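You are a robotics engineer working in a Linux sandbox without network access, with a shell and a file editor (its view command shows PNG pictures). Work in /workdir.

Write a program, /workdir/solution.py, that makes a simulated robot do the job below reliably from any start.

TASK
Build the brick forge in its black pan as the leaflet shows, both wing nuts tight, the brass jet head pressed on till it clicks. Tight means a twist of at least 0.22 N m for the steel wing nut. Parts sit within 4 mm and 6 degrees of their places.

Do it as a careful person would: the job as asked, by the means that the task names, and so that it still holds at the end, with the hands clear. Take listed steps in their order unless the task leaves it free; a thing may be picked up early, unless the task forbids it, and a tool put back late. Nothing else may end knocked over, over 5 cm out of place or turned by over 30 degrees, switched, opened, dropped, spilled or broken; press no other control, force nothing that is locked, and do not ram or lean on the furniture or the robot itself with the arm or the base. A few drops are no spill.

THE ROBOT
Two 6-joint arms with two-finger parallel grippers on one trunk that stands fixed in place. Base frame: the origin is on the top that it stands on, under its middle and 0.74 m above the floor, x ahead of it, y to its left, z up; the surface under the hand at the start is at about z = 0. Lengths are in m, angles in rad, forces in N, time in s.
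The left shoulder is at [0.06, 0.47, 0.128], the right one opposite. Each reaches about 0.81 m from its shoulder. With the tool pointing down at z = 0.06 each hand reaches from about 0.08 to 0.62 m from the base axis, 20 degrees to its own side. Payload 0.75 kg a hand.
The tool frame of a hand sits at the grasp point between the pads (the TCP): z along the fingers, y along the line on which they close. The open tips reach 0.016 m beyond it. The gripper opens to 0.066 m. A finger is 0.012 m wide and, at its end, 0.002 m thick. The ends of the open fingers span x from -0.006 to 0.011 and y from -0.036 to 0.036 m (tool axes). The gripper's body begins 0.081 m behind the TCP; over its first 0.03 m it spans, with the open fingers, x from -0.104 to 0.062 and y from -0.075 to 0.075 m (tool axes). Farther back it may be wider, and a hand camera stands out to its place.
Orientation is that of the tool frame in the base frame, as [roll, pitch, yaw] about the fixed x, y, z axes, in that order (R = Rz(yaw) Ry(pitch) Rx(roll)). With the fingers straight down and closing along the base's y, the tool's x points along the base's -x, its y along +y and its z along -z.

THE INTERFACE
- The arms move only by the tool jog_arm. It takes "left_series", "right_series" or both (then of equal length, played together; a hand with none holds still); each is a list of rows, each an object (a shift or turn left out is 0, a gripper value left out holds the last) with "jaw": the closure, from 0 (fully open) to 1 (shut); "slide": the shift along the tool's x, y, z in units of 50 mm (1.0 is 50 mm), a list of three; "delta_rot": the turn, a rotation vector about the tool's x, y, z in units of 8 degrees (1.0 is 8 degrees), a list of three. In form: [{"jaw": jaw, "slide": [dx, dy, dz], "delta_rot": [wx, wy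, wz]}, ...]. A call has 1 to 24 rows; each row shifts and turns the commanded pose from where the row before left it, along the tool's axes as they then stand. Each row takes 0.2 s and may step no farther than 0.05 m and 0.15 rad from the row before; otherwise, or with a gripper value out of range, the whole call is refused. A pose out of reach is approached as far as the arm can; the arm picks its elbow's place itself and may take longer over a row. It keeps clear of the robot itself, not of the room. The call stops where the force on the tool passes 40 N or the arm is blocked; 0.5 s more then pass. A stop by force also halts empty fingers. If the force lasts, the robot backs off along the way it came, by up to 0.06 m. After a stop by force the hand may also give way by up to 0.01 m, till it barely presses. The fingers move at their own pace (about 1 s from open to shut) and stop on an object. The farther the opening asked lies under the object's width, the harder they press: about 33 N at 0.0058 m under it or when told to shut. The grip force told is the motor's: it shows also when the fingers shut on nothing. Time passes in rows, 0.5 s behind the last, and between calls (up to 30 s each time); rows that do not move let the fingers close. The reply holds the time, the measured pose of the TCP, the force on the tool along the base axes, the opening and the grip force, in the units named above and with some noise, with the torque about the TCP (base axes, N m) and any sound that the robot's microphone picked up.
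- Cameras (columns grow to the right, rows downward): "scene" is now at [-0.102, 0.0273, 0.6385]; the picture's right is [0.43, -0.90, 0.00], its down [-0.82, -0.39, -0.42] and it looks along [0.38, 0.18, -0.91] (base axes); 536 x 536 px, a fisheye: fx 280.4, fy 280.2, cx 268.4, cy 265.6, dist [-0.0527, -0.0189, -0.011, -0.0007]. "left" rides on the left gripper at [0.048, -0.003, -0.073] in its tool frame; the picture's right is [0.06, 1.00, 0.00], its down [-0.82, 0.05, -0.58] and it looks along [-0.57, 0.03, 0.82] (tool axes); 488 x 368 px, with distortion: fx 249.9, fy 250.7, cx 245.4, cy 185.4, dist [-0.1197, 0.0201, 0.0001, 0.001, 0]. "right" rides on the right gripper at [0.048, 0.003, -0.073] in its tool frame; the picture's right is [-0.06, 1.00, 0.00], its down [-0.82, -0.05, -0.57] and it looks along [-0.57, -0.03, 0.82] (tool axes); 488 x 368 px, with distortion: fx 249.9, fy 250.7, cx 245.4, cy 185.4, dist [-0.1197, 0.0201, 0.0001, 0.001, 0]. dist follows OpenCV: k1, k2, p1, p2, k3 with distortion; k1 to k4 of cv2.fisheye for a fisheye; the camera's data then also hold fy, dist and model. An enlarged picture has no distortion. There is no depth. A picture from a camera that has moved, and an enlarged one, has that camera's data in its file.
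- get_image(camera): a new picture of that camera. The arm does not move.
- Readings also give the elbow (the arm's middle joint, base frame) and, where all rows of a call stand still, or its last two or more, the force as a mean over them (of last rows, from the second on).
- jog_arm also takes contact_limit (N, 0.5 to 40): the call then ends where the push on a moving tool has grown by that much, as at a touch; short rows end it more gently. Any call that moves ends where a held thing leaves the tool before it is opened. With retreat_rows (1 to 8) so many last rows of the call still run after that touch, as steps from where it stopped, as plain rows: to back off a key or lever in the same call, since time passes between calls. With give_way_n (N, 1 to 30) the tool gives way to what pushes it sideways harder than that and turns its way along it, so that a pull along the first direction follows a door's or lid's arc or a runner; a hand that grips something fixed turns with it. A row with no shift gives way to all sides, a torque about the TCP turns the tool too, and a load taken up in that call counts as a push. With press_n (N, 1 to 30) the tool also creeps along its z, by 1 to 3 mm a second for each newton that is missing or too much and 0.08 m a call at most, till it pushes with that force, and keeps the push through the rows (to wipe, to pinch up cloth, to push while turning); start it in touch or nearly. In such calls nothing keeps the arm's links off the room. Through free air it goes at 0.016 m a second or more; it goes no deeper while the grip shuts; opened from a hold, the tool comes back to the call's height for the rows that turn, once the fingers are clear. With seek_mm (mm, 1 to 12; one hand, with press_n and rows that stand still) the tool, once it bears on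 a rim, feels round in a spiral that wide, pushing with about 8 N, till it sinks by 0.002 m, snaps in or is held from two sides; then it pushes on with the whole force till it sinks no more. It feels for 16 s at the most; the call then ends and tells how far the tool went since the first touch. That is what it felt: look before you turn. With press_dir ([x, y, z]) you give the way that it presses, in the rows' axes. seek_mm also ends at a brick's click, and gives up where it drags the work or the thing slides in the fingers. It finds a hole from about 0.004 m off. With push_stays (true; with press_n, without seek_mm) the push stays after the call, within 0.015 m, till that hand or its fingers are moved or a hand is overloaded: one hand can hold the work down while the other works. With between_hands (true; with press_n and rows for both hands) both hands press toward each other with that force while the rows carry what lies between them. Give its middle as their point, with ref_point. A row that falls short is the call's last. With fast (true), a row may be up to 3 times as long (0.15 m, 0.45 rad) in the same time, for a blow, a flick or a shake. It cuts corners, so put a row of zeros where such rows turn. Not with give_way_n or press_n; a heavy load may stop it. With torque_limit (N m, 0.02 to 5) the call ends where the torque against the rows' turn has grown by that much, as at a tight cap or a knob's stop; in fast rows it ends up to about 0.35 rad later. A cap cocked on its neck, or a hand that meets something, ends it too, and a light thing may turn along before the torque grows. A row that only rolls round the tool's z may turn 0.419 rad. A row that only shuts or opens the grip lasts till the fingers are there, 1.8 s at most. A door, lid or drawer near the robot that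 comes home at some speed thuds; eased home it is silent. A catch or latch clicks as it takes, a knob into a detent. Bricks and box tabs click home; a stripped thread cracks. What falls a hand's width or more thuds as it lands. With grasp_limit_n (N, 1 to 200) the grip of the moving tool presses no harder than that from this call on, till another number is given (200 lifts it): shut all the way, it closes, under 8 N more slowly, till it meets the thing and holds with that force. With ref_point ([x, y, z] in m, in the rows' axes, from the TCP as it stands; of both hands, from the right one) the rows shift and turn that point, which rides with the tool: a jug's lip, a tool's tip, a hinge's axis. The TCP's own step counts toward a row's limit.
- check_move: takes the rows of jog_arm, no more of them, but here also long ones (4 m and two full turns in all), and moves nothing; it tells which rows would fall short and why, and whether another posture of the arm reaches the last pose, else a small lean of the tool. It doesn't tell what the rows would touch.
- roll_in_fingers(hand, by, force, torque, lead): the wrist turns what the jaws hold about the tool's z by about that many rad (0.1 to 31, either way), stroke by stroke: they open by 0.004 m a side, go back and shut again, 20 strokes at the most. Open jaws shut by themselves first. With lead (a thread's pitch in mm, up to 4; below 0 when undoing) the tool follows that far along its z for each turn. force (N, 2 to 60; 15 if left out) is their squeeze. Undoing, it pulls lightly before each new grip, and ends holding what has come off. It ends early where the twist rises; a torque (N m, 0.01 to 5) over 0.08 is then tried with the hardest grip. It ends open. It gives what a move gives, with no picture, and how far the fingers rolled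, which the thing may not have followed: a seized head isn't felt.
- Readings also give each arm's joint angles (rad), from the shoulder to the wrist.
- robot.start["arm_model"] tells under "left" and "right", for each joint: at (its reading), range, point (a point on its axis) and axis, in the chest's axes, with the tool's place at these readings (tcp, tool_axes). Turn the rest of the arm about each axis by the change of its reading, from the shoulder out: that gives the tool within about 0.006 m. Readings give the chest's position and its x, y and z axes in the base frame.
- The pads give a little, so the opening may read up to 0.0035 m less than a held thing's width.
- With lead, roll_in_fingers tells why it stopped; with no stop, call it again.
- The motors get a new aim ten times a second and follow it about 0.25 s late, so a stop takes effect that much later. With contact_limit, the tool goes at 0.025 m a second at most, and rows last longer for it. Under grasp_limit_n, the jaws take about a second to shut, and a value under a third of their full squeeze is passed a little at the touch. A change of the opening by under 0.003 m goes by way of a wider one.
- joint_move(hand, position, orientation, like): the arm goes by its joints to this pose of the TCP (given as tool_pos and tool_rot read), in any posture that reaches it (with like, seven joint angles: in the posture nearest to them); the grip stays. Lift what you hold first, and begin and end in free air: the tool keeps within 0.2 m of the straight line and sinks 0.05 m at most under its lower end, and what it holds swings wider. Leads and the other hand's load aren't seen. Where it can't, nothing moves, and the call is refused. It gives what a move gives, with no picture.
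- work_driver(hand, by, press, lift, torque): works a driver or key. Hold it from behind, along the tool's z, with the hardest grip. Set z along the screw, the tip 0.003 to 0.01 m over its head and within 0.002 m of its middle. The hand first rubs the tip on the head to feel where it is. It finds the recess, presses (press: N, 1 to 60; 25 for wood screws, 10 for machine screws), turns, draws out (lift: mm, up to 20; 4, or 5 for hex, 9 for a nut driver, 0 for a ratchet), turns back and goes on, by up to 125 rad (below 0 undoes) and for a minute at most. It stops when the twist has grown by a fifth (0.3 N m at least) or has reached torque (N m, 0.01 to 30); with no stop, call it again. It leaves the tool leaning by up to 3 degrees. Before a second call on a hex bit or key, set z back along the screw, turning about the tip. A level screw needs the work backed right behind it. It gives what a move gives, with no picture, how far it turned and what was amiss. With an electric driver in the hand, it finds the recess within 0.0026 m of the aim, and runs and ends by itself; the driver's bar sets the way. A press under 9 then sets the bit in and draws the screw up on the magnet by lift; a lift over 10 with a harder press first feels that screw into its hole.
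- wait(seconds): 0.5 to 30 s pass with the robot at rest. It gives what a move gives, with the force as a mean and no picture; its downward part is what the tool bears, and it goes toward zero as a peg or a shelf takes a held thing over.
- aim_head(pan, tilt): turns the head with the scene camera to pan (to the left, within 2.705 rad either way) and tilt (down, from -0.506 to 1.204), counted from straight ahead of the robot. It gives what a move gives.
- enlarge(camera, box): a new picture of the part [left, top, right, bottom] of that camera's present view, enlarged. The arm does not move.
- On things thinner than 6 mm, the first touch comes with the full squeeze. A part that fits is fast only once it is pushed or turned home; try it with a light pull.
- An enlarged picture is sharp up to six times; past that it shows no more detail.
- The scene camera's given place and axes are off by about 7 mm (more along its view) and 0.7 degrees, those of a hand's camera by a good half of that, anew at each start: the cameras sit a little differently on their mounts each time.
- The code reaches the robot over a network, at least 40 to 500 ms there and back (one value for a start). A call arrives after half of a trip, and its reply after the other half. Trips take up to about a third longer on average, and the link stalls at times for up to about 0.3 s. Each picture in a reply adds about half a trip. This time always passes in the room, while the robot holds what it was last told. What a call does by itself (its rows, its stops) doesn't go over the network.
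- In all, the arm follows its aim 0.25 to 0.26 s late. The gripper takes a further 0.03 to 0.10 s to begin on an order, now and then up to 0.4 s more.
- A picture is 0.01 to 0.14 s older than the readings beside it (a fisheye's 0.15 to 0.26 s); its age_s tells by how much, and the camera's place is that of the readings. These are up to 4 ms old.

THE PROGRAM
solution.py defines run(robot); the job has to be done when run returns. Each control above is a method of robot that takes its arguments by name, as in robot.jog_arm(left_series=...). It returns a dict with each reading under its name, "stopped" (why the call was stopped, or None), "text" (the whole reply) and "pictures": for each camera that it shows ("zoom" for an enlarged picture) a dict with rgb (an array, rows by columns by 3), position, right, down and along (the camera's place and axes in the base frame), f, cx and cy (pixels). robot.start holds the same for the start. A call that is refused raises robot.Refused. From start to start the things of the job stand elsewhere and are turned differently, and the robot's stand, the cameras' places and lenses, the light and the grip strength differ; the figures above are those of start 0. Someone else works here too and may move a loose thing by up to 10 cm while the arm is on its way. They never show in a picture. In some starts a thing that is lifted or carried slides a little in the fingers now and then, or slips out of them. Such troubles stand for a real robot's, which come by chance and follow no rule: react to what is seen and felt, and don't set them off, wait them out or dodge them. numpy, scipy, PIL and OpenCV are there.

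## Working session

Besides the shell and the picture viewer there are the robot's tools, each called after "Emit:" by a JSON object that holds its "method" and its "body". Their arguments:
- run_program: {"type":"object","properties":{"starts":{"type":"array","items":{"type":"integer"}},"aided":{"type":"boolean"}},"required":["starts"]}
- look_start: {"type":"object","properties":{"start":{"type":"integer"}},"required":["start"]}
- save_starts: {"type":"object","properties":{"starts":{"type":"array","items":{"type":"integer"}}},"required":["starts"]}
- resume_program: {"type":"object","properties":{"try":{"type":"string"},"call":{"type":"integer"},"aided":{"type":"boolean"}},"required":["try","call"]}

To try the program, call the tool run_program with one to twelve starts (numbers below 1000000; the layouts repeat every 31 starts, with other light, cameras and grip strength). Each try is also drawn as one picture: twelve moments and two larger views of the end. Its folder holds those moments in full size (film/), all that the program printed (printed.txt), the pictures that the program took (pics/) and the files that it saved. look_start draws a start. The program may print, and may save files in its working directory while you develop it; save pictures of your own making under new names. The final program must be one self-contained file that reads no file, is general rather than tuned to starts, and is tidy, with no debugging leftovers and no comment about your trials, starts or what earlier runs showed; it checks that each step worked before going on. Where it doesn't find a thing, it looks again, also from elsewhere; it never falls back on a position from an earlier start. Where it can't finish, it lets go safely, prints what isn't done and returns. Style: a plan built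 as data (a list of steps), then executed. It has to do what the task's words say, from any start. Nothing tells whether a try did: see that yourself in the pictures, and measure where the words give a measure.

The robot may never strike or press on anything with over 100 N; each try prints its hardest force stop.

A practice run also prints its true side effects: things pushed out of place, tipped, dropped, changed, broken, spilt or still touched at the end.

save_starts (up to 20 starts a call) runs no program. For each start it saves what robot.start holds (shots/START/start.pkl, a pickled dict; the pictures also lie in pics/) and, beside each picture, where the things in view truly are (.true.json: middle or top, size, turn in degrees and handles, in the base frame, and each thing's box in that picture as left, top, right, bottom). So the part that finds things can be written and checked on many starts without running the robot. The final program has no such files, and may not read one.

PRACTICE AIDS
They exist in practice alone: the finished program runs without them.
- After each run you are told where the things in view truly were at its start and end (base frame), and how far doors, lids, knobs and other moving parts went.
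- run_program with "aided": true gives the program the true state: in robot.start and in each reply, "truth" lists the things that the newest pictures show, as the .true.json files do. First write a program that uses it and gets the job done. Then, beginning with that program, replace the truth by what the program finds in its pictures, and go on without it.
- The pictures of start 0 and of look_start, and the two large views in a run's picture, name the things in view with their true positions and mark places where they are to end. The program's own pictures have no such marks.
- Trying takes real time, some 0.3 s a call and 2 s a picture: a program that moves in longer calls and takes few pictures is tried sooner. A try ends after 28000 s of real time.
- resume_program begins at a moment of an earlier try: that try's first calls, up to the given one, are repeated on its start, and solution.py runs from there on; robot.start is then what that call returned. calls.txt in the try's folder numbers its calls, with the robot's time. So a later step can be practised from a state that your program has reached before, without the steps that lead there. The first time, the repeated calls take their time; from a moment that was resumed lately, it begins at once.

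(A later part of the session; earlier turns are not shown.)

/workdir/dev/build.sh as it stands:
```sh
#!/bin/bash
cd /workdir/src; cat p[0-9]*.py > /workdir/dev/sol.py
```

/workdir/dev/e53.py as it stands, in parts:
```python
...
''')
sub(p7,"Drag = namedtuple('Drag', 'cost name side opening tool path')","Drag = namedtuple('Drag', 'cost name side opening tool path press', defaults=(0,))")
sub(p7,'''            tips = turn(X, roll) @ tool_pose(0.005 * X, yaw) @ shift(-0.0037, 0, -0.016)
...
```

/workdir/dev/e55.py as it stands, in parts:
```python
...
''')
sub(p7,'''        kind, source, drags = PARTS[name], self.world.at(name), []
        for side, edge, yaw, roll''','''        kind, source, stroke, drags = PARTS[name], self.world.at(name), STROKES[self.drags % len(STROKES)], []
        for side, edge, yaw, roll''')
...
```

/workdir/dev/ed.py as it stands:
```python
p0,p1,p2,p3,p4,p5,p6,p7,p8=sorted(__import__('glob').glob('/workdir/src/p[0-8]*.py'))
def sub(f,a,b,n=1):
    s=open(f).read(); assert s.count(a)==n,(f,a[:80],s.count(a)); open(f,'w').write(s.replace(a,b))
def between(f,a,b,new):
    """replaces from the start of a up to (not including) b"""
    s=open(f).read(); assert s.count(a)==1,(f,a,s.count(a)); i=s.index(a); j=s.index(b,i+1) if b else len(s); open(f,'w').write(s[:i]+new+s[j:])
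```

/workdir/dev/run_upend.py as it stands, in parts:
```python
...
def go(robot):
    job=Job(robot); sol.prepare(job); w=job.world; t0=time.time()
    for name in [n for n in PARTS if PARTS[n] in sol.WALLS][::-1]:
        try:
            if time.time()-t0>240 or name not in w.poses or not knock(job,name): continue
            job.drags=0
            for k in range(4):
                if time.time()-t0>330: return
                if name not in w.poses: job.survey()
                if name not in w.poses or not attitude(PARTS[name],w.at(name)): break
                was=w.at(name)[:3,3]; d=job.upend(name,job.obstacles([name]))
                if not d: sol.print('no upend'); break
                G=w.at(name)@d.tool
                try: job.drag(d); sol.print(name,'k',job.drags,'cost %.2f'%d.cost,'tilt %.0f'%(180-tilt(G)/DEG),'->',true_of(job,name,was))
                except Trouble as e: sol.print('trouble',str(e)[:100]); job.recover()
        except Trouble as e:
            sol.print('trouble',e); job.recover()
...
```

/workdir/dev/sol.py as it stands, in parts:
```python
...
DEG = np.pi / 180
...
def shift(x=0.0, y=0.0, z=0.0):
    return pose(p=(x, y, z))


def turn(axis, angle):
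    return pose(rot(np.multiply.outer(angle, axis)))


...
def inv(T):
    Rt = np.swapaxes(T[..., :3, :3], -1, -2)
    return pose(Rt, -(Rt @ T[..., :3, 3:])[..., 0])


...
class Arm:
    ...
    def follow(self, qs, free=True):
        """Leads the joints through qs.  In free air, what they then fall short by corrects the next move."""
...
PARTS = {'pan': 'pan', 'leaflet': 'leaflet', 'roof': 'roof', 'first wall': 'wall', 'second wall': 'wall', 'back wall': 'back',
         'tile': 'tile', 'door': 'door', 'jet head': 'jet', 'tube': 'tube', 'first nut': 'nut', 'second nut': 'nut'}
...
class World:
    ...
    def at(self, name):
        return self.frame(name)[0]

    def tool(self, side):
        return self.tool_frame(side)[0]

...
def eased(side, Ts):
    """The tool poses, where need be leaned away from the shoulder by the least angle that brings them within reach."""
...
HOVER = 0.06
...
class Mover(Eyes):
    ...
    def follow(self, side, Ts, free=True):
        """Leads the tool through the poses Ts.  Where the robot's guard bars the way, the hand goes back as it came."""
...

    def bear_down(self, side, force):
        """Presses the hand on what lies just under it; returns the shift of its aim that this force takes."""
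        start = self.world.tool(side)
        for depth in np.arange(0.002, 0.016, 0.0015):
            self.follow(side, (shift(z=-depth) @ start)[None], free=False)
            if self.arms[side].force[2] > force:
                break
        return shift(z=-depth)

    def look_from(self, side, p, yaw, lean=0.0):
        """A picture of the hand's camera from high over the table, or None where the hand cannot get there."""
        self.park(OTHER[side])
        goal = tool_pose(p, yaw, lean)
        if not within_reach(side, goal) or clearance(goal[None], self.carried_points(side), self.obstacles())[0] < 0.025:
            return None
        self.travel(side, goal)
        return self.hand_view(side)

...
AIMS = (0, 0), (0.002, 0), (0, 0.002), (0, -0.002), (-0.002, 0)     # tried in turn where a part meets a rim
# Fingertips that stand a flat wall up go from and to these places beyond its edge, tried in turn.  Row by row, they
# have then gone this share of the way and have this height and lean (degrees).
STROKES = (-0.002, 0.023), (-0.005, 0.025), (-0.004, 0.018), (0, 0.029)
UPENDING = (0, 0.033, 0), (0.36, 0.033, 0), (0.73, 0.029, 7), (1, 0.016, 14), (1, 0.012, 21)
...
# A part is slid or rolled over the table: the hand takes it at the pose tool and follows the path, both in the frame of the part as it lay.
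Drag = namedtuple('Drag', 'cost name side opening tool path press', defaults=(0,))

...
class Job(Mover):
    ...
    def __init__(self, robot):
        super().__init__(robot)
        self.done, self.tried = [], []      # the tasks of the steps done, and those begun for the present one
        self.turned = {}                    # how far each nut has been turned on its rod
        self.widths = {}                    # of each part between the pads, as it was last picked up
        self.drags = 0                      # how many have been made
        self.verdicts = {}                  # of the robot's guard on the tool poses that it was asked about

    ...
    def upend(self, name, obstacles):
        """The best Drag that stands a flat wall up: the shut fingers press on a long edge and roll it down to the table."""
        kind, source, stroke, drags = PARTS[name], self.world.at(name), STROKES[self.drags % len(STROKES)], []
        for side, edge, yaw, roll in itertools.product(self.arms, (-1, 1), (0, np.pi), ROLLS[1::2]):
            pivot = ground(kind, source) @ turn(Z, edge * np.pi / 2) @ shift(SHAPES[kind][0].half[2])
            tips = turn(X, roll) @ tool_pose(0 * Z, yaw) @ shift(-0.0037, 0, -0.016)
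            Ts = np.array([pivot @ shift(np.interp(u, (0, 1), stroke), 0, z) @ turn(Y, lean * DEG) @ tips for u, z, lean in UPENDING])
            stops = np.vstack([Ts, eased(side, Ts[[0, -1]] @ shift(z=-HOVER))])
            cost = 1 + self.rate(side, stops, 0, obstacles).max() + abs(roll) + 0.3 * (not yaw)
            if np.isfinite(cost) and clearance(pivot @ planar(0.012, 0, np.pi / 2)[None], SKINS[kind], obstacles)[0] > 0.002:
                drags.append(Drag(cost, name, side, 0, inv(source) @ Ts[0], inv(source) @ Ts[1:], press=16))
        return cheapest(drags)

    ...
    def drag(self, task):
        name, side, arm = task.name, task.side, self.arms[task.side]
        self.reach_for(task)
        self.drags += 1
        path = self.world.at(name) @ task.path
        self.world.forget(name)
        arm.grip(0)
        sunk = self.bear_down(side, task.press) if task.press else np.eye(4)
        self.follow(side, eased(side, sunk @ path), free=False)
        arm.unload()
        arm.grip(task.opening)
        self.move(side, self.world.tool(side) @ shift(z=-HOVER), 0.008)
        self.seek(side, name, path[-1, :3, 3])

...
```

Emit:
{"method": "run_program", "body": {"starts": [322,325,326,327,329,332], "aided": true}}

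```text
start 322: the program ran to its end; ended at 386 s after 217 calls; force stops 4, the hardest at 84 N; side effects: none; picture: runs/056_start322/film.png
truly, at the start (base frame, m): orange hearth tile middle [0.401, 0.181, 0.013], turned -13.0 degrees; back wall brick middle [0.272, 0.212, 0.043], turned -174.0 degrees; long wall brick middle [0.096, 0.246, 0.043], turned -55.0 degrees; long wall brick middle [0.233, 0.462, 0.043], turned -160.0 degrees; orange door brick middle [0.181, -0.113, 0.028], turned -31.0 degrees; forge roof middle [0.376, -0.197, 0.031], turned -4.0 degrees; burner tube middle [0.196, -0.23, 0.058], turned 42.0 degrees; steel wing nut middle [0.151, 0.092, 0.013], turned -102.0 degrees; steel wing nut middle [0.382, 0.437, 0.013], turned -8.0 degrees; brass jet head middle [0.404, -0.366, 0.027], turned -167.0 degrees; leaflet middle [0.62, -0.286, 0.133], turned -93.0 degrees
truly, at the end (base frame, m): orange hearth tile middle [0.401, 0.181, 0.013], turned -13.0 degrees; back wall brick middle [0.275, 0.225, 0.043], turned 171.0 degrees; long wall brick middle [0.115, 0.208, 0.016], turned -35.0 degrees; long wall brick middle [0.233, 0.462, 0.043], turned -160.0 degrees; orange door brick middle [0.181, -0.113, 0.028], turned -31.0 degrees; forge roof middle [0.376, -0.197, 0.031], turned -4.0 degrees; burner tube middle [0.196, -0.23, 0.058], turned 42.0 degrees; steel wing nut middle [0.151, 0.092, 0.013], turned -102.0 degrees; steel wing nut middle [0.382, 0.437, 0.013], turned -8.0 degrees; brass jet head middle [0.404, -0.366, 0.027], turned -167.0 degrees
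[62] back wall k 1 cost 1.26 tilt 0 -> ([0.266, 0.269, 0.016], -174.0, 90)
[84] back wall k 2 cost 1.26 tilt 0 -> ([0.275, 0.225, 0.043], 171.0, 0)
[111] trouble the left arm was stopped in row 4 (left hand): the force on the tool passed its limit at 52 N (the r
[142] trouble the left arm was stopped in row 4 (left hand): the force on the tool passed its limit at 62 N (the r
[172] trouble the left arm was stopped in row 4 (left hand): the force on the tool passed its limit at 84 N (the r
[202] trouble the left arm was stopped in row 4 (left hand): the force on the tool passed its limit at 83 N (the r
cpu 63 sim 380 calls 217 wall 17:36:20-17:45:21

start 325: the program ran to its end; ended at 334 s after 247 calls; force stops 2, the hardest at 47 N; side effects: none; picture: runs/056_start325/film.png
truly, at the start (base frame, m): orange hearth tile middle [0.138, 0.095, 0.013], turned 78.0 degrees; back wall brick middle [0.395, 0.298, 0.043], turned 10.0 degrees; long wall brick middle [0.222, 0.279, 0.043], turned -144.0 degrees; long wall brick middle [0.526, 0.289, 0.043], turned -14.0 degrees; orange door brick middle [0.17, -0.199, 0.028], turned 177.0 degrees; forge roof middle [0.38, -0.138, 0.031], turned 0.0 degrees; burner tube middle [0.392, -0.351, 0.058], turned 80.0 degrees; steel wing nut middle [0.525, 0.142, 0.013], turned -40.0 degrees; steel wing nut middle [0.361, 0.417, 0.013], turned -151.0 degrees; brass jet head middle [0.148, -0.263, 0.027], turned -30.0 degrees; leaflet middle [0.621, -0.215, 0.133], turned -89.0 degrees
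truly, at the end (base frame, m): orange hearth tile middle [0.138, 0.095, 0.013], turned 78.0 degrees; back wall brick middle [0.396, 0.316, 0.043], turned 8.0 degrees; long wall brick middle [0.222, 0.279, 0.043], turned -144.0 degrees; long wall brick middle [0.564, 0.28, 0.016], turned -20.0 degrees; orange door brick middle [0.17, -0.199, 0.028], turned 177.0 degrees; forge roof middle [0.38, -0.138, 0.031], turned 0.0 degrees; burner tube middle [0.392, -0.351, 0.058], turned 80.0 degrees; steel wing nut middle [0.525, 0.142, 0.013], turned -40.0 degrees; steel wing nut middle [0.361, 0.417, 0.013], turned -151.0 degrees; brass jet head middle [0.148, -0.263, 0.027], turned -30.0 degrees
[65] back wall k 1 cost 1.00 tilt 0 -> ([0.403, 0.251, 0.016], 10.0, 90)
[82] trouble the left arm was stopped in row 4 (left hand): the force on the tool passed its limit at 45 N (the r
[114] trouble the left arm was stopped in row 4 (left hand): the force on the tool passed its limit at 47 N (the r
[152] back wall k 4 cost 1.00 tilt 0 -> ([0.396, 0.316, 0.043], 8.0, 0)
[196] second wall k 1 cost 1.52 tilt 30 -> ([0.574, 0.277, 0.016], 165.0, 90)
[220] second wall k 2 cost 1.67 tilt 30 -> ([0.566, 0.28, 0.016], 152.0, 90)
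[247] second wall k 3 cost 1.77 tilt 30 -> ([0.564, 0.28, 0.016], -20.0, 90)
cpu 66 sim 334 calls 247 wall 17:36:02-17:44:44

start 326: the program ran to its end; ended at 260 s after 175 calls; force stops 0; side effects: none; picture: runs/056_start326/film.png
truly, at the start (base frame, m): orange hearth tile middle [0.355, 0.293, 0.013], turned -93.0 degrees; back wall brick middle [0.546, 0.198, 0.043], turned 12.0 degrees; long wall brick middle [0.165, 0.071, 0.043], turned -130.0 degrees; long wall brick middle [0.06, 0.211, 0.043], turned -89.0 degrees; orange door brick middle [0.172, -0.266, 0.028], turned 61.0 degrees; forge roof middle [0.374, -0.256, 0.031], turned -168.0 degrees; burner tube middle [0.428, -0.408, 0.058], turned -164.0 degrees; steel wing nut middle [0.256, 0.381, 0.013], turned -172.0 degrees; steel wing nut middle [0.282, 0.155, 0.013], turned 103.0 degrees; brass jet head middle [0.159, -0.341, 0.027], turned 132.0 degrees; leaflet middle [0.611, -0.331, 0.133], turned -90.0 degrees
truly, at the end (base frame, m): orange hearth tile middle [0.355, 0.293, 0.013], turned -93.0 degrees; back wall brick middle [0.546, 0.198, 0.043], turned 12.0 degrees; long wall brick middle [0.146, 0.032, 0.016], turned -131.0 degrees; long wall brick middle [0.06, 0.226, 0.043], turned -81.0 degrees; orange door brick middle [0.172, -0.266, 0.028], turned 61.0 degrees; forge roof middle [0.374, -0.256, 0.031], turned -168.0 degrees; burner tube middle [0.428, -0.408, 0.058], turned -164.0 degrees; steel wing nut middle [0.256, 0.381, 0.013], turned -172.0 degrees; steel wing nut middle [0.282, 0.155, 0.013], turned 103.0 degrees; brass jet head middle [0.159, -0.341, 0.027], turned 132.0 degrees; leaflet middle [0.611, -0.331, 0.133], turned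 -90.0 degrees
[67] second wall k 1 cost 1.00 tilt 0 -> ([0.131, 0.03, 0.016], -112.0, 90)
[90] second wall k 2 cost 1.00 tilt 0 -> ([0.138, 0.034, 0.016], -132.0, 90)
[112] second wall k 3 cost 1.00 tilt 0 -> ([0.14, 0.034, 0.016], -135.0, 90)
[141] second wall k 4 cost 1.00 tilt 0 -> ([0.146, 0.032, 0.016], -131.0, 90)
[175] first wall k 1 cost 1.30 tilt 0 -> ([0.06, 0.226, 0.043], -81.0, 0)
cpu 59 sim 260 calls 175 wall 17:36:02-17:43:09

start 327: the program ran to its end; ended at 296 s after 212 calls; force stops 4, the hardest at 62 N; side effects: none; picture: runs/056_start327/film.png
truly, at the start (base frame, m): orange hearth tile middle [0.554, 0.235, 0.013], turned 163.0 degrees; back wall brick middle [0.567, 0.053, 0.043], turned 167.0 degrees; long wall brick middle [0.086, 0.176, 0.043], turned -58.0 degrees; long wall brick middle [0.276, 0.281, 0.043], turned -123.0 degrees; orange door brick middle [0.123, -0.317, 0.028], turned 105.0 degrees; forge roof middle [0.391, -0.239, 0.031], turned 172.0 degrees; burner tube middle [0.303, -0.406, 0.058], turned -44.0 degrees; steel wing nut middle [0.206, 0.139, 0.013], turned -124.0 degrees; steel wing nut middle [0.216, 0.406, 0.013], turned -115.0 degrees; brass jet head middle [0.177, -0.099, 0.027], turned -152.0 degrees; leaflet middle [0.629, -0.224, 0.133], turned -89.0 degrees
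truly, at the end (base frame, m): orange hearth tile middle [0.554, 0.235, 0.013], turned 163.0 degrees; back wall brick middle [0.567, 0.053, 0.043], turned 167.0 degrees; long wall brick middle [0.047, 0.236, 0.016], turned 124.0 degrees; long wall brick middle [0.282, 0.29, 0.043], turned -127.0 degrees; orange door brick middle [0.123, -0.317, 0.028], turned 105.0 degrees; forge roof middle [0.391, -0.239, 0.031], turned 172.0 degrees; burner tube middle [0.303, -0.406, 0.058], turned -44.0 degrees; steel wing nut middle [0.206, 0.139, 0.013], turned -124.0 degrees; steel wing nut middle [0.216, 0.406, 0.013], turned -115.0 degrees; brass jet head middle [0.177, -0.099, 0.027], turned -152.0 degrees
[58] trouble the left arm was stopped in row 4 (left hand): the force on the tool passed its limit at 47 N (the r
[90] trouble the left arm was stopped in row 4 (left hand): the force on the tool passed its limit at 45 N (the r
[121] trouble the left arm was stopped in row 4 (left hand): the force on the tool passed its limit at 62 N (the r
[153] trouble the left arm was stopped in row 4 (left hand): the force on the tool passed its limit at 51 N (the r
[202] first wall k 1 cost 1.00 tilt 0 -> ([0.282, 0.29, 0.043], -127.0, 0)
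cpu 64 sim 295 calls 212 wall 17:36:19-17:44:24

start 329: the program ran to its end; ended at 328 s after 190 calls; force stops 0; side effects: none; picture: runs/056_start329/film.png
truly, at the start (base frame, m): orange hearth tile middle [0.365, 0.152, 0.013], turned 79.0 degrees; back wall brick middle [0.32, 0.431, 0.043], turned -7.0 degrees; long wall brick middle [0.27, 0.303, 0.043], turned -102.0 degrees; long wall brick middle [0.527, 0.231, 0.043], turned 45.0 degrees; orange door brick middle [0.192, -0.064, 0.028], turned -145.0 degrees; forge roof middle [0.4, -0.285, 0.031], turned -90.0 degrees; burner tube middle [0.318, -0.43, 0.058], turned 178.0 degrees; steel wing nut middle [0.161, 0.084, 0.013], turned 112.0 degrees; steel wing nut middle [0.037, 0.186, 0.013], turned -135.0 degrees; brass jet head middle [0.202, -0.219, 0.027], turned 84.0 degrees; leaflet middle [0.619, -0.234, 0.133], turned -93.0 degrees
truly, at the end (base frame, m): orange hearth tile middle [0.365, 0.152, 0.013], turned 79.0 degrees; back wall brick middle [0.334, 0.528, 0.043], turned -3.0 degrees; long wall brick middle [0.273, 0.314, 0.043], turned -114.0 degrees; long wall brick middle [0.563, 0.265, 0.016], turned -139.0 degrees; orange door brick middle [0.192, -0.064, 0.028], turned -145.0 degrees; forge roof middle [0.4, -0.285, 0.031], turned -90.0 degrees; burner tube middle [0.318, -0.43, 0.058], turned 178.0 degrees; steel wing nut middle [0.161, 0.084, 0.013], turned 112.0 degrees; steel wing nut middle [0.037, 0.186, 0.013], turned -135.0 degrees; brass jet head middle [0.202, -0.219, 0.027], turned 84.0 degrees
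[66] back wall k 1 cost 1.00 tilt 0 -> ([0.334, 0.528, 0.043], -3.0, 180)
[98] second wall k 1 cost 1.00 tilt 0 -> ([0.273, 0.314, 0.043], -114.0, 0)
[139] first wall k 1 cost 1.00 tilt 0 -> ([0.565, 0.269, 0.016], -137.0, 90)
[164] first wall k 2 cost 1.00 tilt 0 -> ([0.563, 0.266, 0.016], -135.0, 90)
[190] first wall k 3 cost 1.00 tilt 0 -> ([0.563, 0.265, 0.016], -139.0, 90)
cpu 101 sim 327 calls 190 wall 17:36:02-17:44:41

start 332: the program ran to its end; ended at 338 s after 228 calls; force stops 5, the hardest at 64 N; side effects: none; picture: runs/056_start332/film.png
truly, at the start (base frame, m): orange hearth tile middle [0.364, 0.184, 0.013], turned 91.0 degrees; back wall brick middle [0.614, 0.153, 0.043], turned -138.0 degrees; long wall brick middle [0.209, 0.105, 0.043], turned -18.0 degrees; long wall brick middle [0.308, 0.33, 0.043], turned 8.0 degrees; orange door brick middle [0.168, -0.12, 0.028], turned -40.0 degrees; forge roof middle [0.375, -0.257, 0.031], turned 178.0 degrees; burner tube middle [0.11, -0.193, 0.015], turned -58.0 degrees; steel wing nut middle [0.602, 0.378, 0.013], turned -1.0 degrees; steel wing nut middle [0.095, -0.027, 0.013], turned 12.0 degrees; brass jet head middle [0.345, -0.439, 0.027], turned 114.0 degrees; leaflet middle [0.601, -0.244, 0.133], turned -88.0 degrees
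truly, at the end (base frame, m): orange hearth tile middle [0.364, 0.184, 0.013], turned 91.0 degrees; back wall brick middle [0.614, 0.153, 0.043], turned -138.0 degrees; long wall brick middle [0.184, 0.11, 0.043], turned -14.0 degrees; long wall brick middle [0.343, 0.336, 0.016], turned 3.0 degrees; orange door brick middle [0.168, -0.12, 0.028], turned -40.0 degrees; forge roof middle [0.375, -0.257, 0.031], turned 178.0 degrees; burner tube middle [0.11, -0.193, 0.015], turned -58.0 degrees; steel wing nut middle [0.602, 0.378, 0.013], turned -1.0 degrees; steel wing nut middle [0.095, -0.027, 0.013], turned 12.0 degrees; brass jet head middle [0.345, -0.439, 0.027], turned 114.0 degrees
[60] trouble the left arm was stopped in row 4 (left hand): the force on the tool passed its limit at 64 N (the r
[89] trouble the left arm was stopped in row 4 (left hand): the force on the tool passed its limit at 56 N (the r
[125] second wall k 3 cost 1.00 tilt 0 -> ([0.184, 0.11, 0.043], -14.0, 0)
[154] trouble the left arm was stopped in row 4 (left hand): the force on the tool passed its limit at 46 N (the r
[183] trouble the left arm was stopped in row 4 (left hand): the force on the tool passed its limit at 48 N (the r
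[213] trouble the left arm was stopped in row 4 (left hand): the force on the tool passed its limit at 54 N (the r
cpu 75 sim 336 calls 228 wall 17:36:02-17:45:04
```

```bash
cd /workdir/dev && cat > e56.py <<'EOF'
from ed import *
between(p7,"# Fingertips that stand a flat wall up go","SWUNG = ",'')
sub(p7,'''        kind, source, stroke, drags = PARTS[name], self.world.at(name), STROKES[self.drags % len(STROKES)], []
''','''        kind, source, drags = PARTS[name], self.world.at(name), []
''')
sub(p7,'''            Ts = np.array([pivot @ shift(np.interp(u, (0, 1), stroke), 0, z) @ turn(Y, lean * DEG) @ tips for u, z, lean in UPENDING])
            stops = np.vstack([Ts, eased(side, Ts[[0, -1]] @ shift(z=-HOVER))])
''','''            Ts = np.array([pivot @ shift(0.0025 * k - 0.002, 0, 0.033) @ turn(Y, 1.7 * k * DEG) @ tips for k in range(16)])
            stops = np.array([Ts[0], shift(z=-0.024) @ Ts[-1], *eased(side, Ts[[0, -1]] @ shift(z=-HOVER))])
''')
sub(p7,"inv(source) @ Ts[1:], press=16))","inv(source) @ Ts))")
sub(p7,"'cost name side opening tool path press', defaults=(0,))","'cost name side opening tool path')")
sub(p7,"        self.drags += 1\n","")
sub(p7,"        self.drags = 0                      # how many have been made\n","")
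sub(p7,'''        sunk = self.bear_down(side, task.press) if task.press else np.eye(4)
        self.follow(side, eased(side, sunk @ path), free=False)
''','''        if task.opening:
            self.follow(side, eased(side, path), free=False)
        else:
            self.roll_down(side, path)
''')
between(p7,"    def bear_down(self","    def look_from(self",'''    def roll_down(self, side, path):
        """Leads the fingertips along the path while they bear hard on an edge, else down; once it gives way, briskly down."""
        arm, k, depth = self.arms[side], 0, 0
        while k < len(path) - 1 and depth < 0.024:
            self.follow(side, shift(z=-depth) @ path[[k]], free=False)
            if arm.force[2] > 16:
                k += 1
            elif arm.force[2] < 10 and (path[k] - self.world.tool(side))[2, 3] > 0.007:
                self.follow(side, shift(z=-0.026) @ path[[k + 1]], free=False)
                return
            else:
                depth += 0.0015

''')
EOF
python e56.py && cd .. && bash dev/build.sh && sed -i 's/job.drags=0/pass/; s/job.drags/k/; s/for k in range(4)/for k in range(2)/; s/>240/>200/; s/>330/>260/' dev/run_upend.py && cp dev/run_upend.py solution.py
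```

```text
(no output)
```

Emit:
{"method": "run_program", "body": {"starts": [322,325,326,327,329,332], "aided": true}}

```text
start 322: the program ran to its end; ended at 335 s after 205 calls; force stops 0; side effects: none; picture: runs/057_start322/film.png
truly, at the start (base frame, m): orange hearth tile middle [0.401, 0.181, 0.013], turned -13.0 degrees; back wall brick middle [0.272, 0.212, 0.043], turned -174.0 degrees; long wall brick middle [0.096, 0.246, 0.043], turned -55.0 degrees; long wall brick middle [0.233, 0.462, 0.043], turned -160.0 degrees; orange door brick middle [0.181, -0.113, 0.028], turned -31.0 degrees; forge roof middle [0.376, -0.197, 0.031], turned -4.0 degrees; burner tube middle [0.196, -0.23, 0.058], turned 42.0 degrees; steel wing nut middle [0.151, 0.092, 0.013], turned -102.0 degrees; steel wing nut middle [0.382, 0.437, 0.013], turned -8.0 degrees; brass jet head middle [0.404, -0.366, 0.027], turned -167.0 degrees; leaflet middle [0.62, -0.286, 0.133], turned -93.0 degrees
truly, at the end (base frame, m): orange hearth tile middle [0.401, 0.181, 0.013], turned -13.0 degrees; back wall brick middle [0.263, 0.289, 0.016], turned -174.0 degrees; long wall brick middle [0.121, 0.205, 0.016], turned -55.0 degrees; long wall brick middle [0.233, 0.462, 0.043], turned -160.0 degrees; orange door brick middle [0.181, -0.113, 0.028], turned -31.0 degrees; forge roof middle [0.376, -0.197, 0.031], turned -4.0 degrees; burner tube middle [0.196, -0.23, 0.058], turned 42.0 degrees; steel wing nut middle [0.151, 0.092, 0.013], turned -102.0 degrees; steel wing nut middle [0.382, 0.437, 0.013], turned -8.0 degrees; brass jet head middle [0.404, -0.366, 0.027], turned -167.0 degrees
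[78] back wall k 0 cost 1.29 tilt 0 -> ([0.268, 0.277, 0.016], -177.0, 90)
[113] back wall k 1 cost 1.24 tilt 0 -> ([0.263, 0.289, 0.016], -174.0, 90)
[162] first wall k 0 cost 1.00 tilt 0 -> ([0.124, 0.204, 0.016], 125.0, 90)
[205] first wall k 1 cost 1.00 tilt 0 -> ([0.121, 0.205, 0.016], -55.0, 90)
cpu 50 sim 334 calls 205 wall 17:49:07-17:56:26

start 325: the program ran to its end; ended at 277 s after 214 calls; force stops 0; side effects: none; picture: runs/057_start325/film.png
truly, at the start (base frame, m): orange hearth tile middle [0.138, 0.095, 0.013], turned 78.0 degrees; back wall brick middle [0.395, 0.298, 0.043], turned 10.0 degrees; long wall brick middle [0.222, 0.279, 0.043], turned -144.0 degrees; long wall brick middle [0.526, 0.289, 0.043], turned -14.0 degrees; orange door brick middle [0.17, -0.199, 0.028], turned 177.0 degrees; forge roof middle [0.38, -0.138, 0.031], turned 0.0 degrees; burner tube middle [0.392, -0.351, 0.058], turned 80.0 degrees; steel wing nut middle [0.525, 0.142, 0.013], turned -40.0 degrees; steel wing nut middle [0.361, 0.417, 0.013], turned -151.0 degrees; brass jet head middle [0.148, -0.263, 0.027], turned -30.0 degrees; leaflet middle [0.621, -0.215, 0.133], turned -89.0 degrees
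truly, at the end (base frame, m): orange hearth tile middle [0.138, 0.095, 0.013], turned 78.0 degrees; back wall brick middle [0.401, 0.282, 0.043], turned 6.0 degrees; long wall brick middle [0.222, 0.279, 0.043], turned -144.0 degrees; long wall brick middle [0.583, 0.271, 0.016], turned -17.0 degrees; orange door brick middle [0.17, -0.199, 0.028], turned 177.0 degrees; forge roof middle [0.38, -0.138, 0.031], turned 0.0 degrees; burner tube middle [0.392, -0.351, 0.058], turned 80.0 degrees; steel wing nut middle [0.525, 0.142, 0.013], turned -40.0 degrees; steel wing nut middle [0.361, 0.417, 0.013], turned -151.0 degrees; brass jet head middle [0.148, -0.263, 0.027], turned -30.0 degrees
[78] back wall k 0 cost 1.00 tilt 0 -> ([0.406, 0.234, 0.016], 8.0, 90)
[118] back wall k 1 cost 1.00 tilt 0 -> ([0.401, 0.282, 0.043], 6.0, 0)
[169] second wall k 0 cost 2.20 tilt 30 -> ([0.578, 0.275, 0.016], -14.0, 90)
[214] second wall k 1 cost 2.19 tilt 30 -> ([0.583, 0.271, 0.016], -17.0, 90)
cpu 50 sim 276 calls 214 wall 17:49:22-17:55:50

start 326: the program ran to its end; ended at 281 s after 210 calls; force stops 0; side effects: none; picture: runs/057_start326/film.png
truly, at the start (base frame, m): orange hearth tile middle [0.355, 0.293, 0.013], turned -93.0 degrees; back wall brick middle [0.546, 0.198, 0.043], turned 12.0 degrees; long wall brick middle [0.165, 0.071, 0.043], turned -130.0 degrees; long wall brick middle [0.06, 0.211, 0.043], turned -89.0 degrees; orange door brick middle [0.172, -0.266, 0.028], turned 61.0 degrees; forge roof middle [0.374, -0.256, 0.031], turned -168.0 degrees; burner tube middle [0.428, -0.408, 0.058], turned -164.0 degrees; steel wing nut middle [0.256, 0.381, 0.013], turned -172.0 degrees; steel wing nut middle [0.282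, 0.155, 0.013], turned 103.0 degrees; brass jet head middle [0.159, -0.341, 0.027], turned 132.0 degrees; leaflet middle [0.611, -0.331, 0.133], turned -90.0 degrees
truly, at the end (base frame, m): orange hearth tile middle [0.355, 0.293, 0.013], turned -93.0 degrees; back wall brick middle [0.546, 0.198, 0.043], turned 12.0 degrees; long wall brick middle [0.121, 0.02, 0.016], turned -133.0 degrees; long wall brick middle [0.058, 0.284, 0.016], turned -88.0 degrees; orange door brick middle [0.172, -0.266, 0.028], turned 61.0 degrees; forge roof middle [0.374, -0.256, 0.031], turned -168.0 degrees; burner tube middle [0.428, -0.408, 0.058], turned -164.0 degrees; steel wing nut middle [0.256, 0.381, 0.013], turned -172.0 degrees; steel wing nut middle [0.282, 0.155, 0.013], turned 103.0 degrees; brass jet head middle [0.159, -0.341, 0.027], turned 132.0 degrees; leaflet middle [0.611, -0.331, 0.133], turned -90.0 degrees
[84] second wall k 0 cost 1.00 tilt 0 -> ([0.126, 0.027, 0.016], -132.0, 90)
[123] second wall k 1 cost 1.00 tilt 0 -> ([0.121, 0.02, 0.016], -133.0, 90)
[172] first wall k 0 cost 1.47 tilt 10 -> ([0.058, 0.272, 0.016], 92.0, 90)
[210] first wall k 1 cost 1.30 tilt 0 -> ([0.058, 0.284, 0.016], -88.0, 90)
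cpu 58 sim 280 calls 210 wall 17:49:07-17:56:11

start 327: the program ran to its end; ended at 235 s after 163 calls; force stops 0; side effects: none; picture: runs/057_start327/film.png
truly, at the start (base frame, m): orange hearth tile middle [0.554, 0.235, 0.013], turned 163.0 degrees; back wall brick middle [0.567, 0.053, 0.043], turned 167.0 degrees; long wall brick middle [0.086, 0.176, 0.043], turned -58.0 degrees; long wall brick middle [0.276, 0.281, 0.043], turned -123.0 degrees; orange door brick middle [0.123, -0.317, 0.028], turned 105.0 degrees; forge roof middle [0.391, -0.239, 0.031], turned 172.0 degrees; burner tube middle [0.303, -0.406, 0.058], turned -44.0 degrees; steel wing nut middle [0.206, 0.139, 0.013], turned -124.0 degrees; steel wing nut middle [0.216, 0.406, 0.013], turned -115.0 degrees; brass jet head middle [0.177, -0.099, 0.027], turned -152.0 degrees; leaflet middle [0.629, -0.224, 0.133], turned -89.0 degrees
truly, at the end (base frame, m): 
[77] second wall k 0 cost 1.17 tilt 10 -> ([0.034, 0.26, 0.043], 125.0, 178)
[125] first wall k 0 cost 1.00 tilt 0 -> ([0.276, 0.281, 0.043], -123.0, 0)
[163] first wall k 1 cost 1.00 tilt 0 -> ([0.276, 0.281, 0.043], -123.0, 0)
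cpu 58 sim 234 calls 163 wall 17:49:23-17:55:20

start 329: the program ran to its end; ended at 297 s after 212 calls; force stops 0; side effects: none; picture: runs/057_start329/film.png
truly, at the start (base frame, m): orange hearth tile middle [0.365, 0.152, 0.013], turned 79.0 degrees; back wall brick middle [0.32, 0.431, 0.043], turned -7.0 degrees; long wall brick middle [0.27, 0.303, 0.043], turned -102.0 degrees; long wall brick middle [0.527, 0.231, 0.043], turned 45.0 degrees; orange door brick middle [0.192, -0.064, 0.028], turned -145.0 degrees; forge roof middle [0.4, -0.285, 0.031], turned -90.0 degrees; burner tube middle [0.318, -0.43, 0.058], turned 178.0 degrees; steel wing nut middle [0.161, 0.084, 0.013], turned 112.0 degrees; steel wing nut middle [0.037, 0.186, 0.013], turned -135.0 degrees; brass jet head middle [0.202, -0.219, 0.027], turned 84.0 degrees; leaflet middle [0.619, -0.234, 0.133], turned -93.0 degrees
truly, at the end (base frame, m): orange hearth tile middle [0.365, 0.152, 0.013], turned 79.0 degrees; back wall brick middle [0.332, 0.461, 0.016], turned -3.0 degrees; long wall brick middle [0.287, 0.368, 0.016], turned 81.0 degrees; long wall brick middle [0.527, 0.231, 0.043], turned 45.0 degrees; orange door brick middle [0.192, -0.064, 0.028], turned -145.0 degrees; forge roof middle [0.4, -0.285, 0.031], turned -90.0 degrees; burner tube middle [0.318, -0.43, 0.058], turned 178.0 degrees; steel wing nut middle [0.161, 0.084, 0.013], turned 112.0 degrees; steel wing nut middle [0.037, 0.186, 0.013], turned -135.0 degrees; brass jet head middle [0.202, -0.219, 0.027], turned 84.0 degrees
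[83] back wall k 0 cost 1.00 tilt 0 -> ([0.323, 0.473, 0.016], -8.0, 90)
[122] back wall k 1 cost 1.00 tilt 0 -> ([0.331, 0.457, 0.016], 0.0, 90)
[173] second wall k 0 cost 1.01 tilt 0 -> ([0.29, 0.361, 0.016], 73.0, 90)
[212] second wall k 1 cost 1.00 tilt 0 -> ([0.287, 0.368, 0.016], 81.0, 90)
cpu 67 sim 296 calls 212 wall 17:49:07-17:56:29

start 332: the program ran to its end; ended at 290 s after 208 calls; force stops 0; side effects: none; picture: runs/057_start332/film.png
truly, at the start (base frame, m): orange hearth tile middle [0.364, 0.184, 0.013], turned 91.0 degrees; back wall brick middle [0.614, 0.153, 0.043], turned -138.0 degrees; long wall brick middle [0.209, 0.105, 0.043], turned -18.0 degrees; long wall brick middle [0.308, 0.33, 0.043], turned 8.0 degrees; orange door brick middle [0.168, -0.12, 0.028], turned -40.0 degrees; forge roof middle [0.375, -0.257, 0.031], turned 178.0 degrees; burner tube middle [0.11, -0.193, 0.015], turned -58.0 degrees; steel wing nut middle [0.602, 0.378, 0.013], turned -1.0 degrees; steel wing nut middle [0.095, -0.027, 0.013], turned 12.0 degrees; brass jet head middle [0.345, -0.439, 0.027], turned 114.0 degrees; leaflet middle [0.601, -0.244, 0.133], turned -88.0 degrees
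truly, at the end (base frame, m): orange hearth tile middle [0.364, 0.184, 0.013], turned 91.0 degrees; back wall brick middle [0.614, 0.153, 0.043], turned -138.0 degrees; long wall brick middle [0.183, 0.126, 0.016], turned -4.0 degrees; long wall brick middle [0.316, 0.328, 0.043], turned 8.0 degrees; orange door brick middle [0.168, -0.12, 0.028], turned -40.0 degrees; forge roof middle [0.375, -0.257, 0.031], turned 178.0 degrees; burner tube middle [0.11, -0.193, 0.015], turned -58.0 degrees; steel wing nut middle [0.602, 0.378, 0.013], turned -1.0 degrees; steel wing nut middle [0.095, -0.027, 0.013], turned 12.0 degrees; brass jet head middle [0.345, -0.439, 0.027], turned 114.0 degrees
[78] second wall k 0 cost 1.00 tilt 0 -> ([0.169, 0.123, 0.016], 169.0, 90)
[116] second wall k 1 cost 1.00 tilt 0 -> ([0.183, 0.126, 0.016], -4.0, 90)
[168] first wall k 0 cost 1.00 tilt 0 -> ([0.361, 0.337, 0.016], -170.0, 90)
[208] first wall k 1 cost 1.00 tilt 0 -> ([0.316, 0.328, 0.043], 8.0, 0)
cpu 73 sim 289 calls 208 wall 17:49:07-17:56:29
```

```bash
cd /workdir; ls src dev | head -100; wc -l src/*; diff -r dev/src_051 src
```

```text
dev:
__pycache__
an53.py
an54.py
an55.py
an56.py
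ba0.py
ba0b.py
ba1.pkl
ba1.py
ba2.pkl
ba2.py
ba3.pkl
ba3.py
build.sh
cams.pkl
cams.py
drops.py
dv.py
e1.py
e2.py
e3.py
e4.py
e5.py
e52.py
e53.py
e54.py
e55.py
e56.py
e6.py
e7.py
e8.py
e9.py
ed.py
flat1.py
g2.py
grid.py
harness.py
jl.py
kfit.py
kin0.py
lagfit.py
lagfit2.py
lagfit3.py
lastpics.py
lg.py
lim.py
lim2.py
log.txt
mass.py
mass2.py
p7_old.txt
p7_prev.txt
p7_prev2.txt
plot.py
ps.py
pull.py
re1.py
right.py
rt.py
run_first5.py
run_full.py
run_upend.py
sceneT.pkl
sheet.py
sol.py
sol_048.py
sol_051.py
src_043
src_046
src_048
src_049
src_051
st1.py
st2.py
survey_truth.pkl
sv.py
t1.py
t10.py
t11.py
t12.py
t13.py
t14.py
t2.py
t20.py
t21.py
t22.py
t23.py
t24.py
t25.py
t26.py
t27.py
t3.py
t30.py
t31.py
t32.py
t33.py
t34.py
t35.py
t36.py
   106 src/p0_head.py
   215 src/p1_shapes.py
   156 src/p2_see.py
   175 src/p3_arm.py
   188 src/p4_world.py
   140 src/p5_route.py
   109 src/p6_find.py
   848 src/p7_job.py
   315 src/p8_steps.py
  2252 total
diff -r dev/src_051/p1_shapes.py src/p1_shapes.py
194c194
< # The ways in which a part may rest so that it can be gripped; the first is upright.
---
> # The ways in which a part may rest on the table; the first is upright.
196c196
< FALLS = dict(door=[ON_END, ON_SIDE], tube=[ON_END], jet=[ON_END],
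---
> FALLS = dict(back=[ON_SIDE], wall=[ON_SIDE], door=[ON_END, ON_SIDE], tube=[ON_END], jet=[ON_END],
197a198
> WALLS = {'back', 'wall'}        # they look alike and, lying flat, are too wide for the fingers
201c202
<          for kind, tilts in dict(tile=((30,), (15,)), back=((90, 25, 55), (15,)), wall=((90, 25, 55), (15,)), roof=((15,), (15,)),
---
>          for kind, tilts in dict(tile=((30,), (15,)), back=((25, 55), (15,)), wall=((25, 55), (15,)), roof=((15,), (15,)),
diff -r dev/src_051/p7_job.py src/p7_job.py
116c116,117
<         for number, rest in enumerate(RESTS[kind] + (ASKEW[kind] if upset else [])):
---
>         rests = RESTS[kind] + ASKEW[kind] if upset else RESTS[kind][:1] if kind in WALLS else RESTS[kind]
>         for number, rest in enumerate(rests):
138c139
<         rivals = [other for other in self.missing() if {PARTS[other], kind} == {'wall', 'back'}][:1]
---
>         rivals = [other for other in self.missing() if {PARTS[other], kind} == WALLS][:1]
263a265,277
>     def roll_down(self, side, path):
>         """Leads the fingertips along the path while they bear hard on an edge, else down; once it gives way, briskly down."""
>         arm, k, depth = self.arms[side], 0, 0
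>         while k < len(path) - 1 and depth < 0.024:
>             self.follow(side, shift(z=-depth) @ path[[k]], free=False)
>             if arm.force[2] > 16:
>                 k += 1
>             elif arm.force[2] < 10 and (path[k] - self.world.tool(side))[2, 3] > 0.007:
>                 self.follow(side, shift(z=-0.026) @ path[[k + 1]], free=False)
>                 return
>             else:
>                 depth += 0.0015
> 
344c358
< # A part is slid over the table: the hand takes it at the pose tool and follows the path, both in the frame of the part as it lay.
---
> # A part is slid or rolled over the table: the hand takes it at the pose tool and follows the path, both in the frame of the part as it lay.
518a533,545
>     def upend(self, name, obstacles):
>         """The best Drag that stands a flat wall up: the shut fingers press on a long edge and roll it down to the table."""
>         kind, source, drags = PARTS[name], self.world.at(name), []
>         for side, edge, yaw, roll in itertools.product(self.arms, (-1, 1), (0, np.pi), ROLLS[1::2]):
>             pivot = ground(kind, source) @ turn(Z, edge * np.pi / 2) @ shift(SHAPES[kind][0].half[2])
>             tips = turn(X, roll) @ tool_pose(0 * Z, yaw) @ shift(-0.0037, 0, -0.016)
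>             Ts = np.array([pivot @ shift(0.0025 * k - 0.002, 0, 0.033) @ turn(Y, 1.7 * k * DEG) @ tips for k in range(16)])
>             stops = np.array([Ts[0], shift(z=-0.024) @ Ts[-1], *eased(side, Ts[[0, -1]] @ shift(z=-HOVER))])
>             cost = 1 + self.rate(side, stops, 0, obstacles).max() + abs(roll) + 0.3 * (not yaw)
>             if np.isfinite(cost) and clearance(pivot @ planar(0.012, 0, np.pi / 2)[None], SKINS[kind], obstacles)[0] > 0.002:
>                 drags.append(Drag(cost, name, side, 0, inv(source) @ Ts[0], inv(source) @ Ts))
>         return cheapest(drags)
> 
528a556,557
>         if fallen and step.kind in WALLS:
>             return self.upend(name, obstacles)
568c597
<         if attitude(PARTS[name], world.at(name)) and name != 'door':
---
>         if attitude(PARTS[name], world.at(name)) and PARTS[name] in ('nut', 'tube', 'jet'):
586c615,618
<         self.follow(side, eased(side, path), free=False)
---
>         if task.opening:
>             self.follow(side, eased(side, path), free=False)
>         else:
>             self.roll_down(side, path)
588c620
<         arm.grip(OPEN)
---
>         arm.grip(task.opening)
diff -r dev/src_051/p8_steps.py src/p8_steps.py
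115,118c115,124
<     job.bring(side, grasp(), 0.001, 4)
<     arm.grip(0)
<     if not job.grips(task.name, side):
<         raise Trouble(f'the fingers did not close on the hub of the {task.name}')
---
>     higher = 0
>     for _ in range(4):
>         job.bring(side, shift(z=higher) @ grasp(), 0.001, 4)
>         arm.grip(0)
>         if job.grips(task.name, side):
>             return
>         higher += 0.003 * np.sign(arm.opening - 2 * HUB_R)      # the strap is wider than the hub, the wings are thinner
>         arm.grip(OPEN)
>         job.nudge(side, shift(z=higher) @ grasp())
>     raise Trouble(f'the fingers did not close on the hub of the {task.name}')
```

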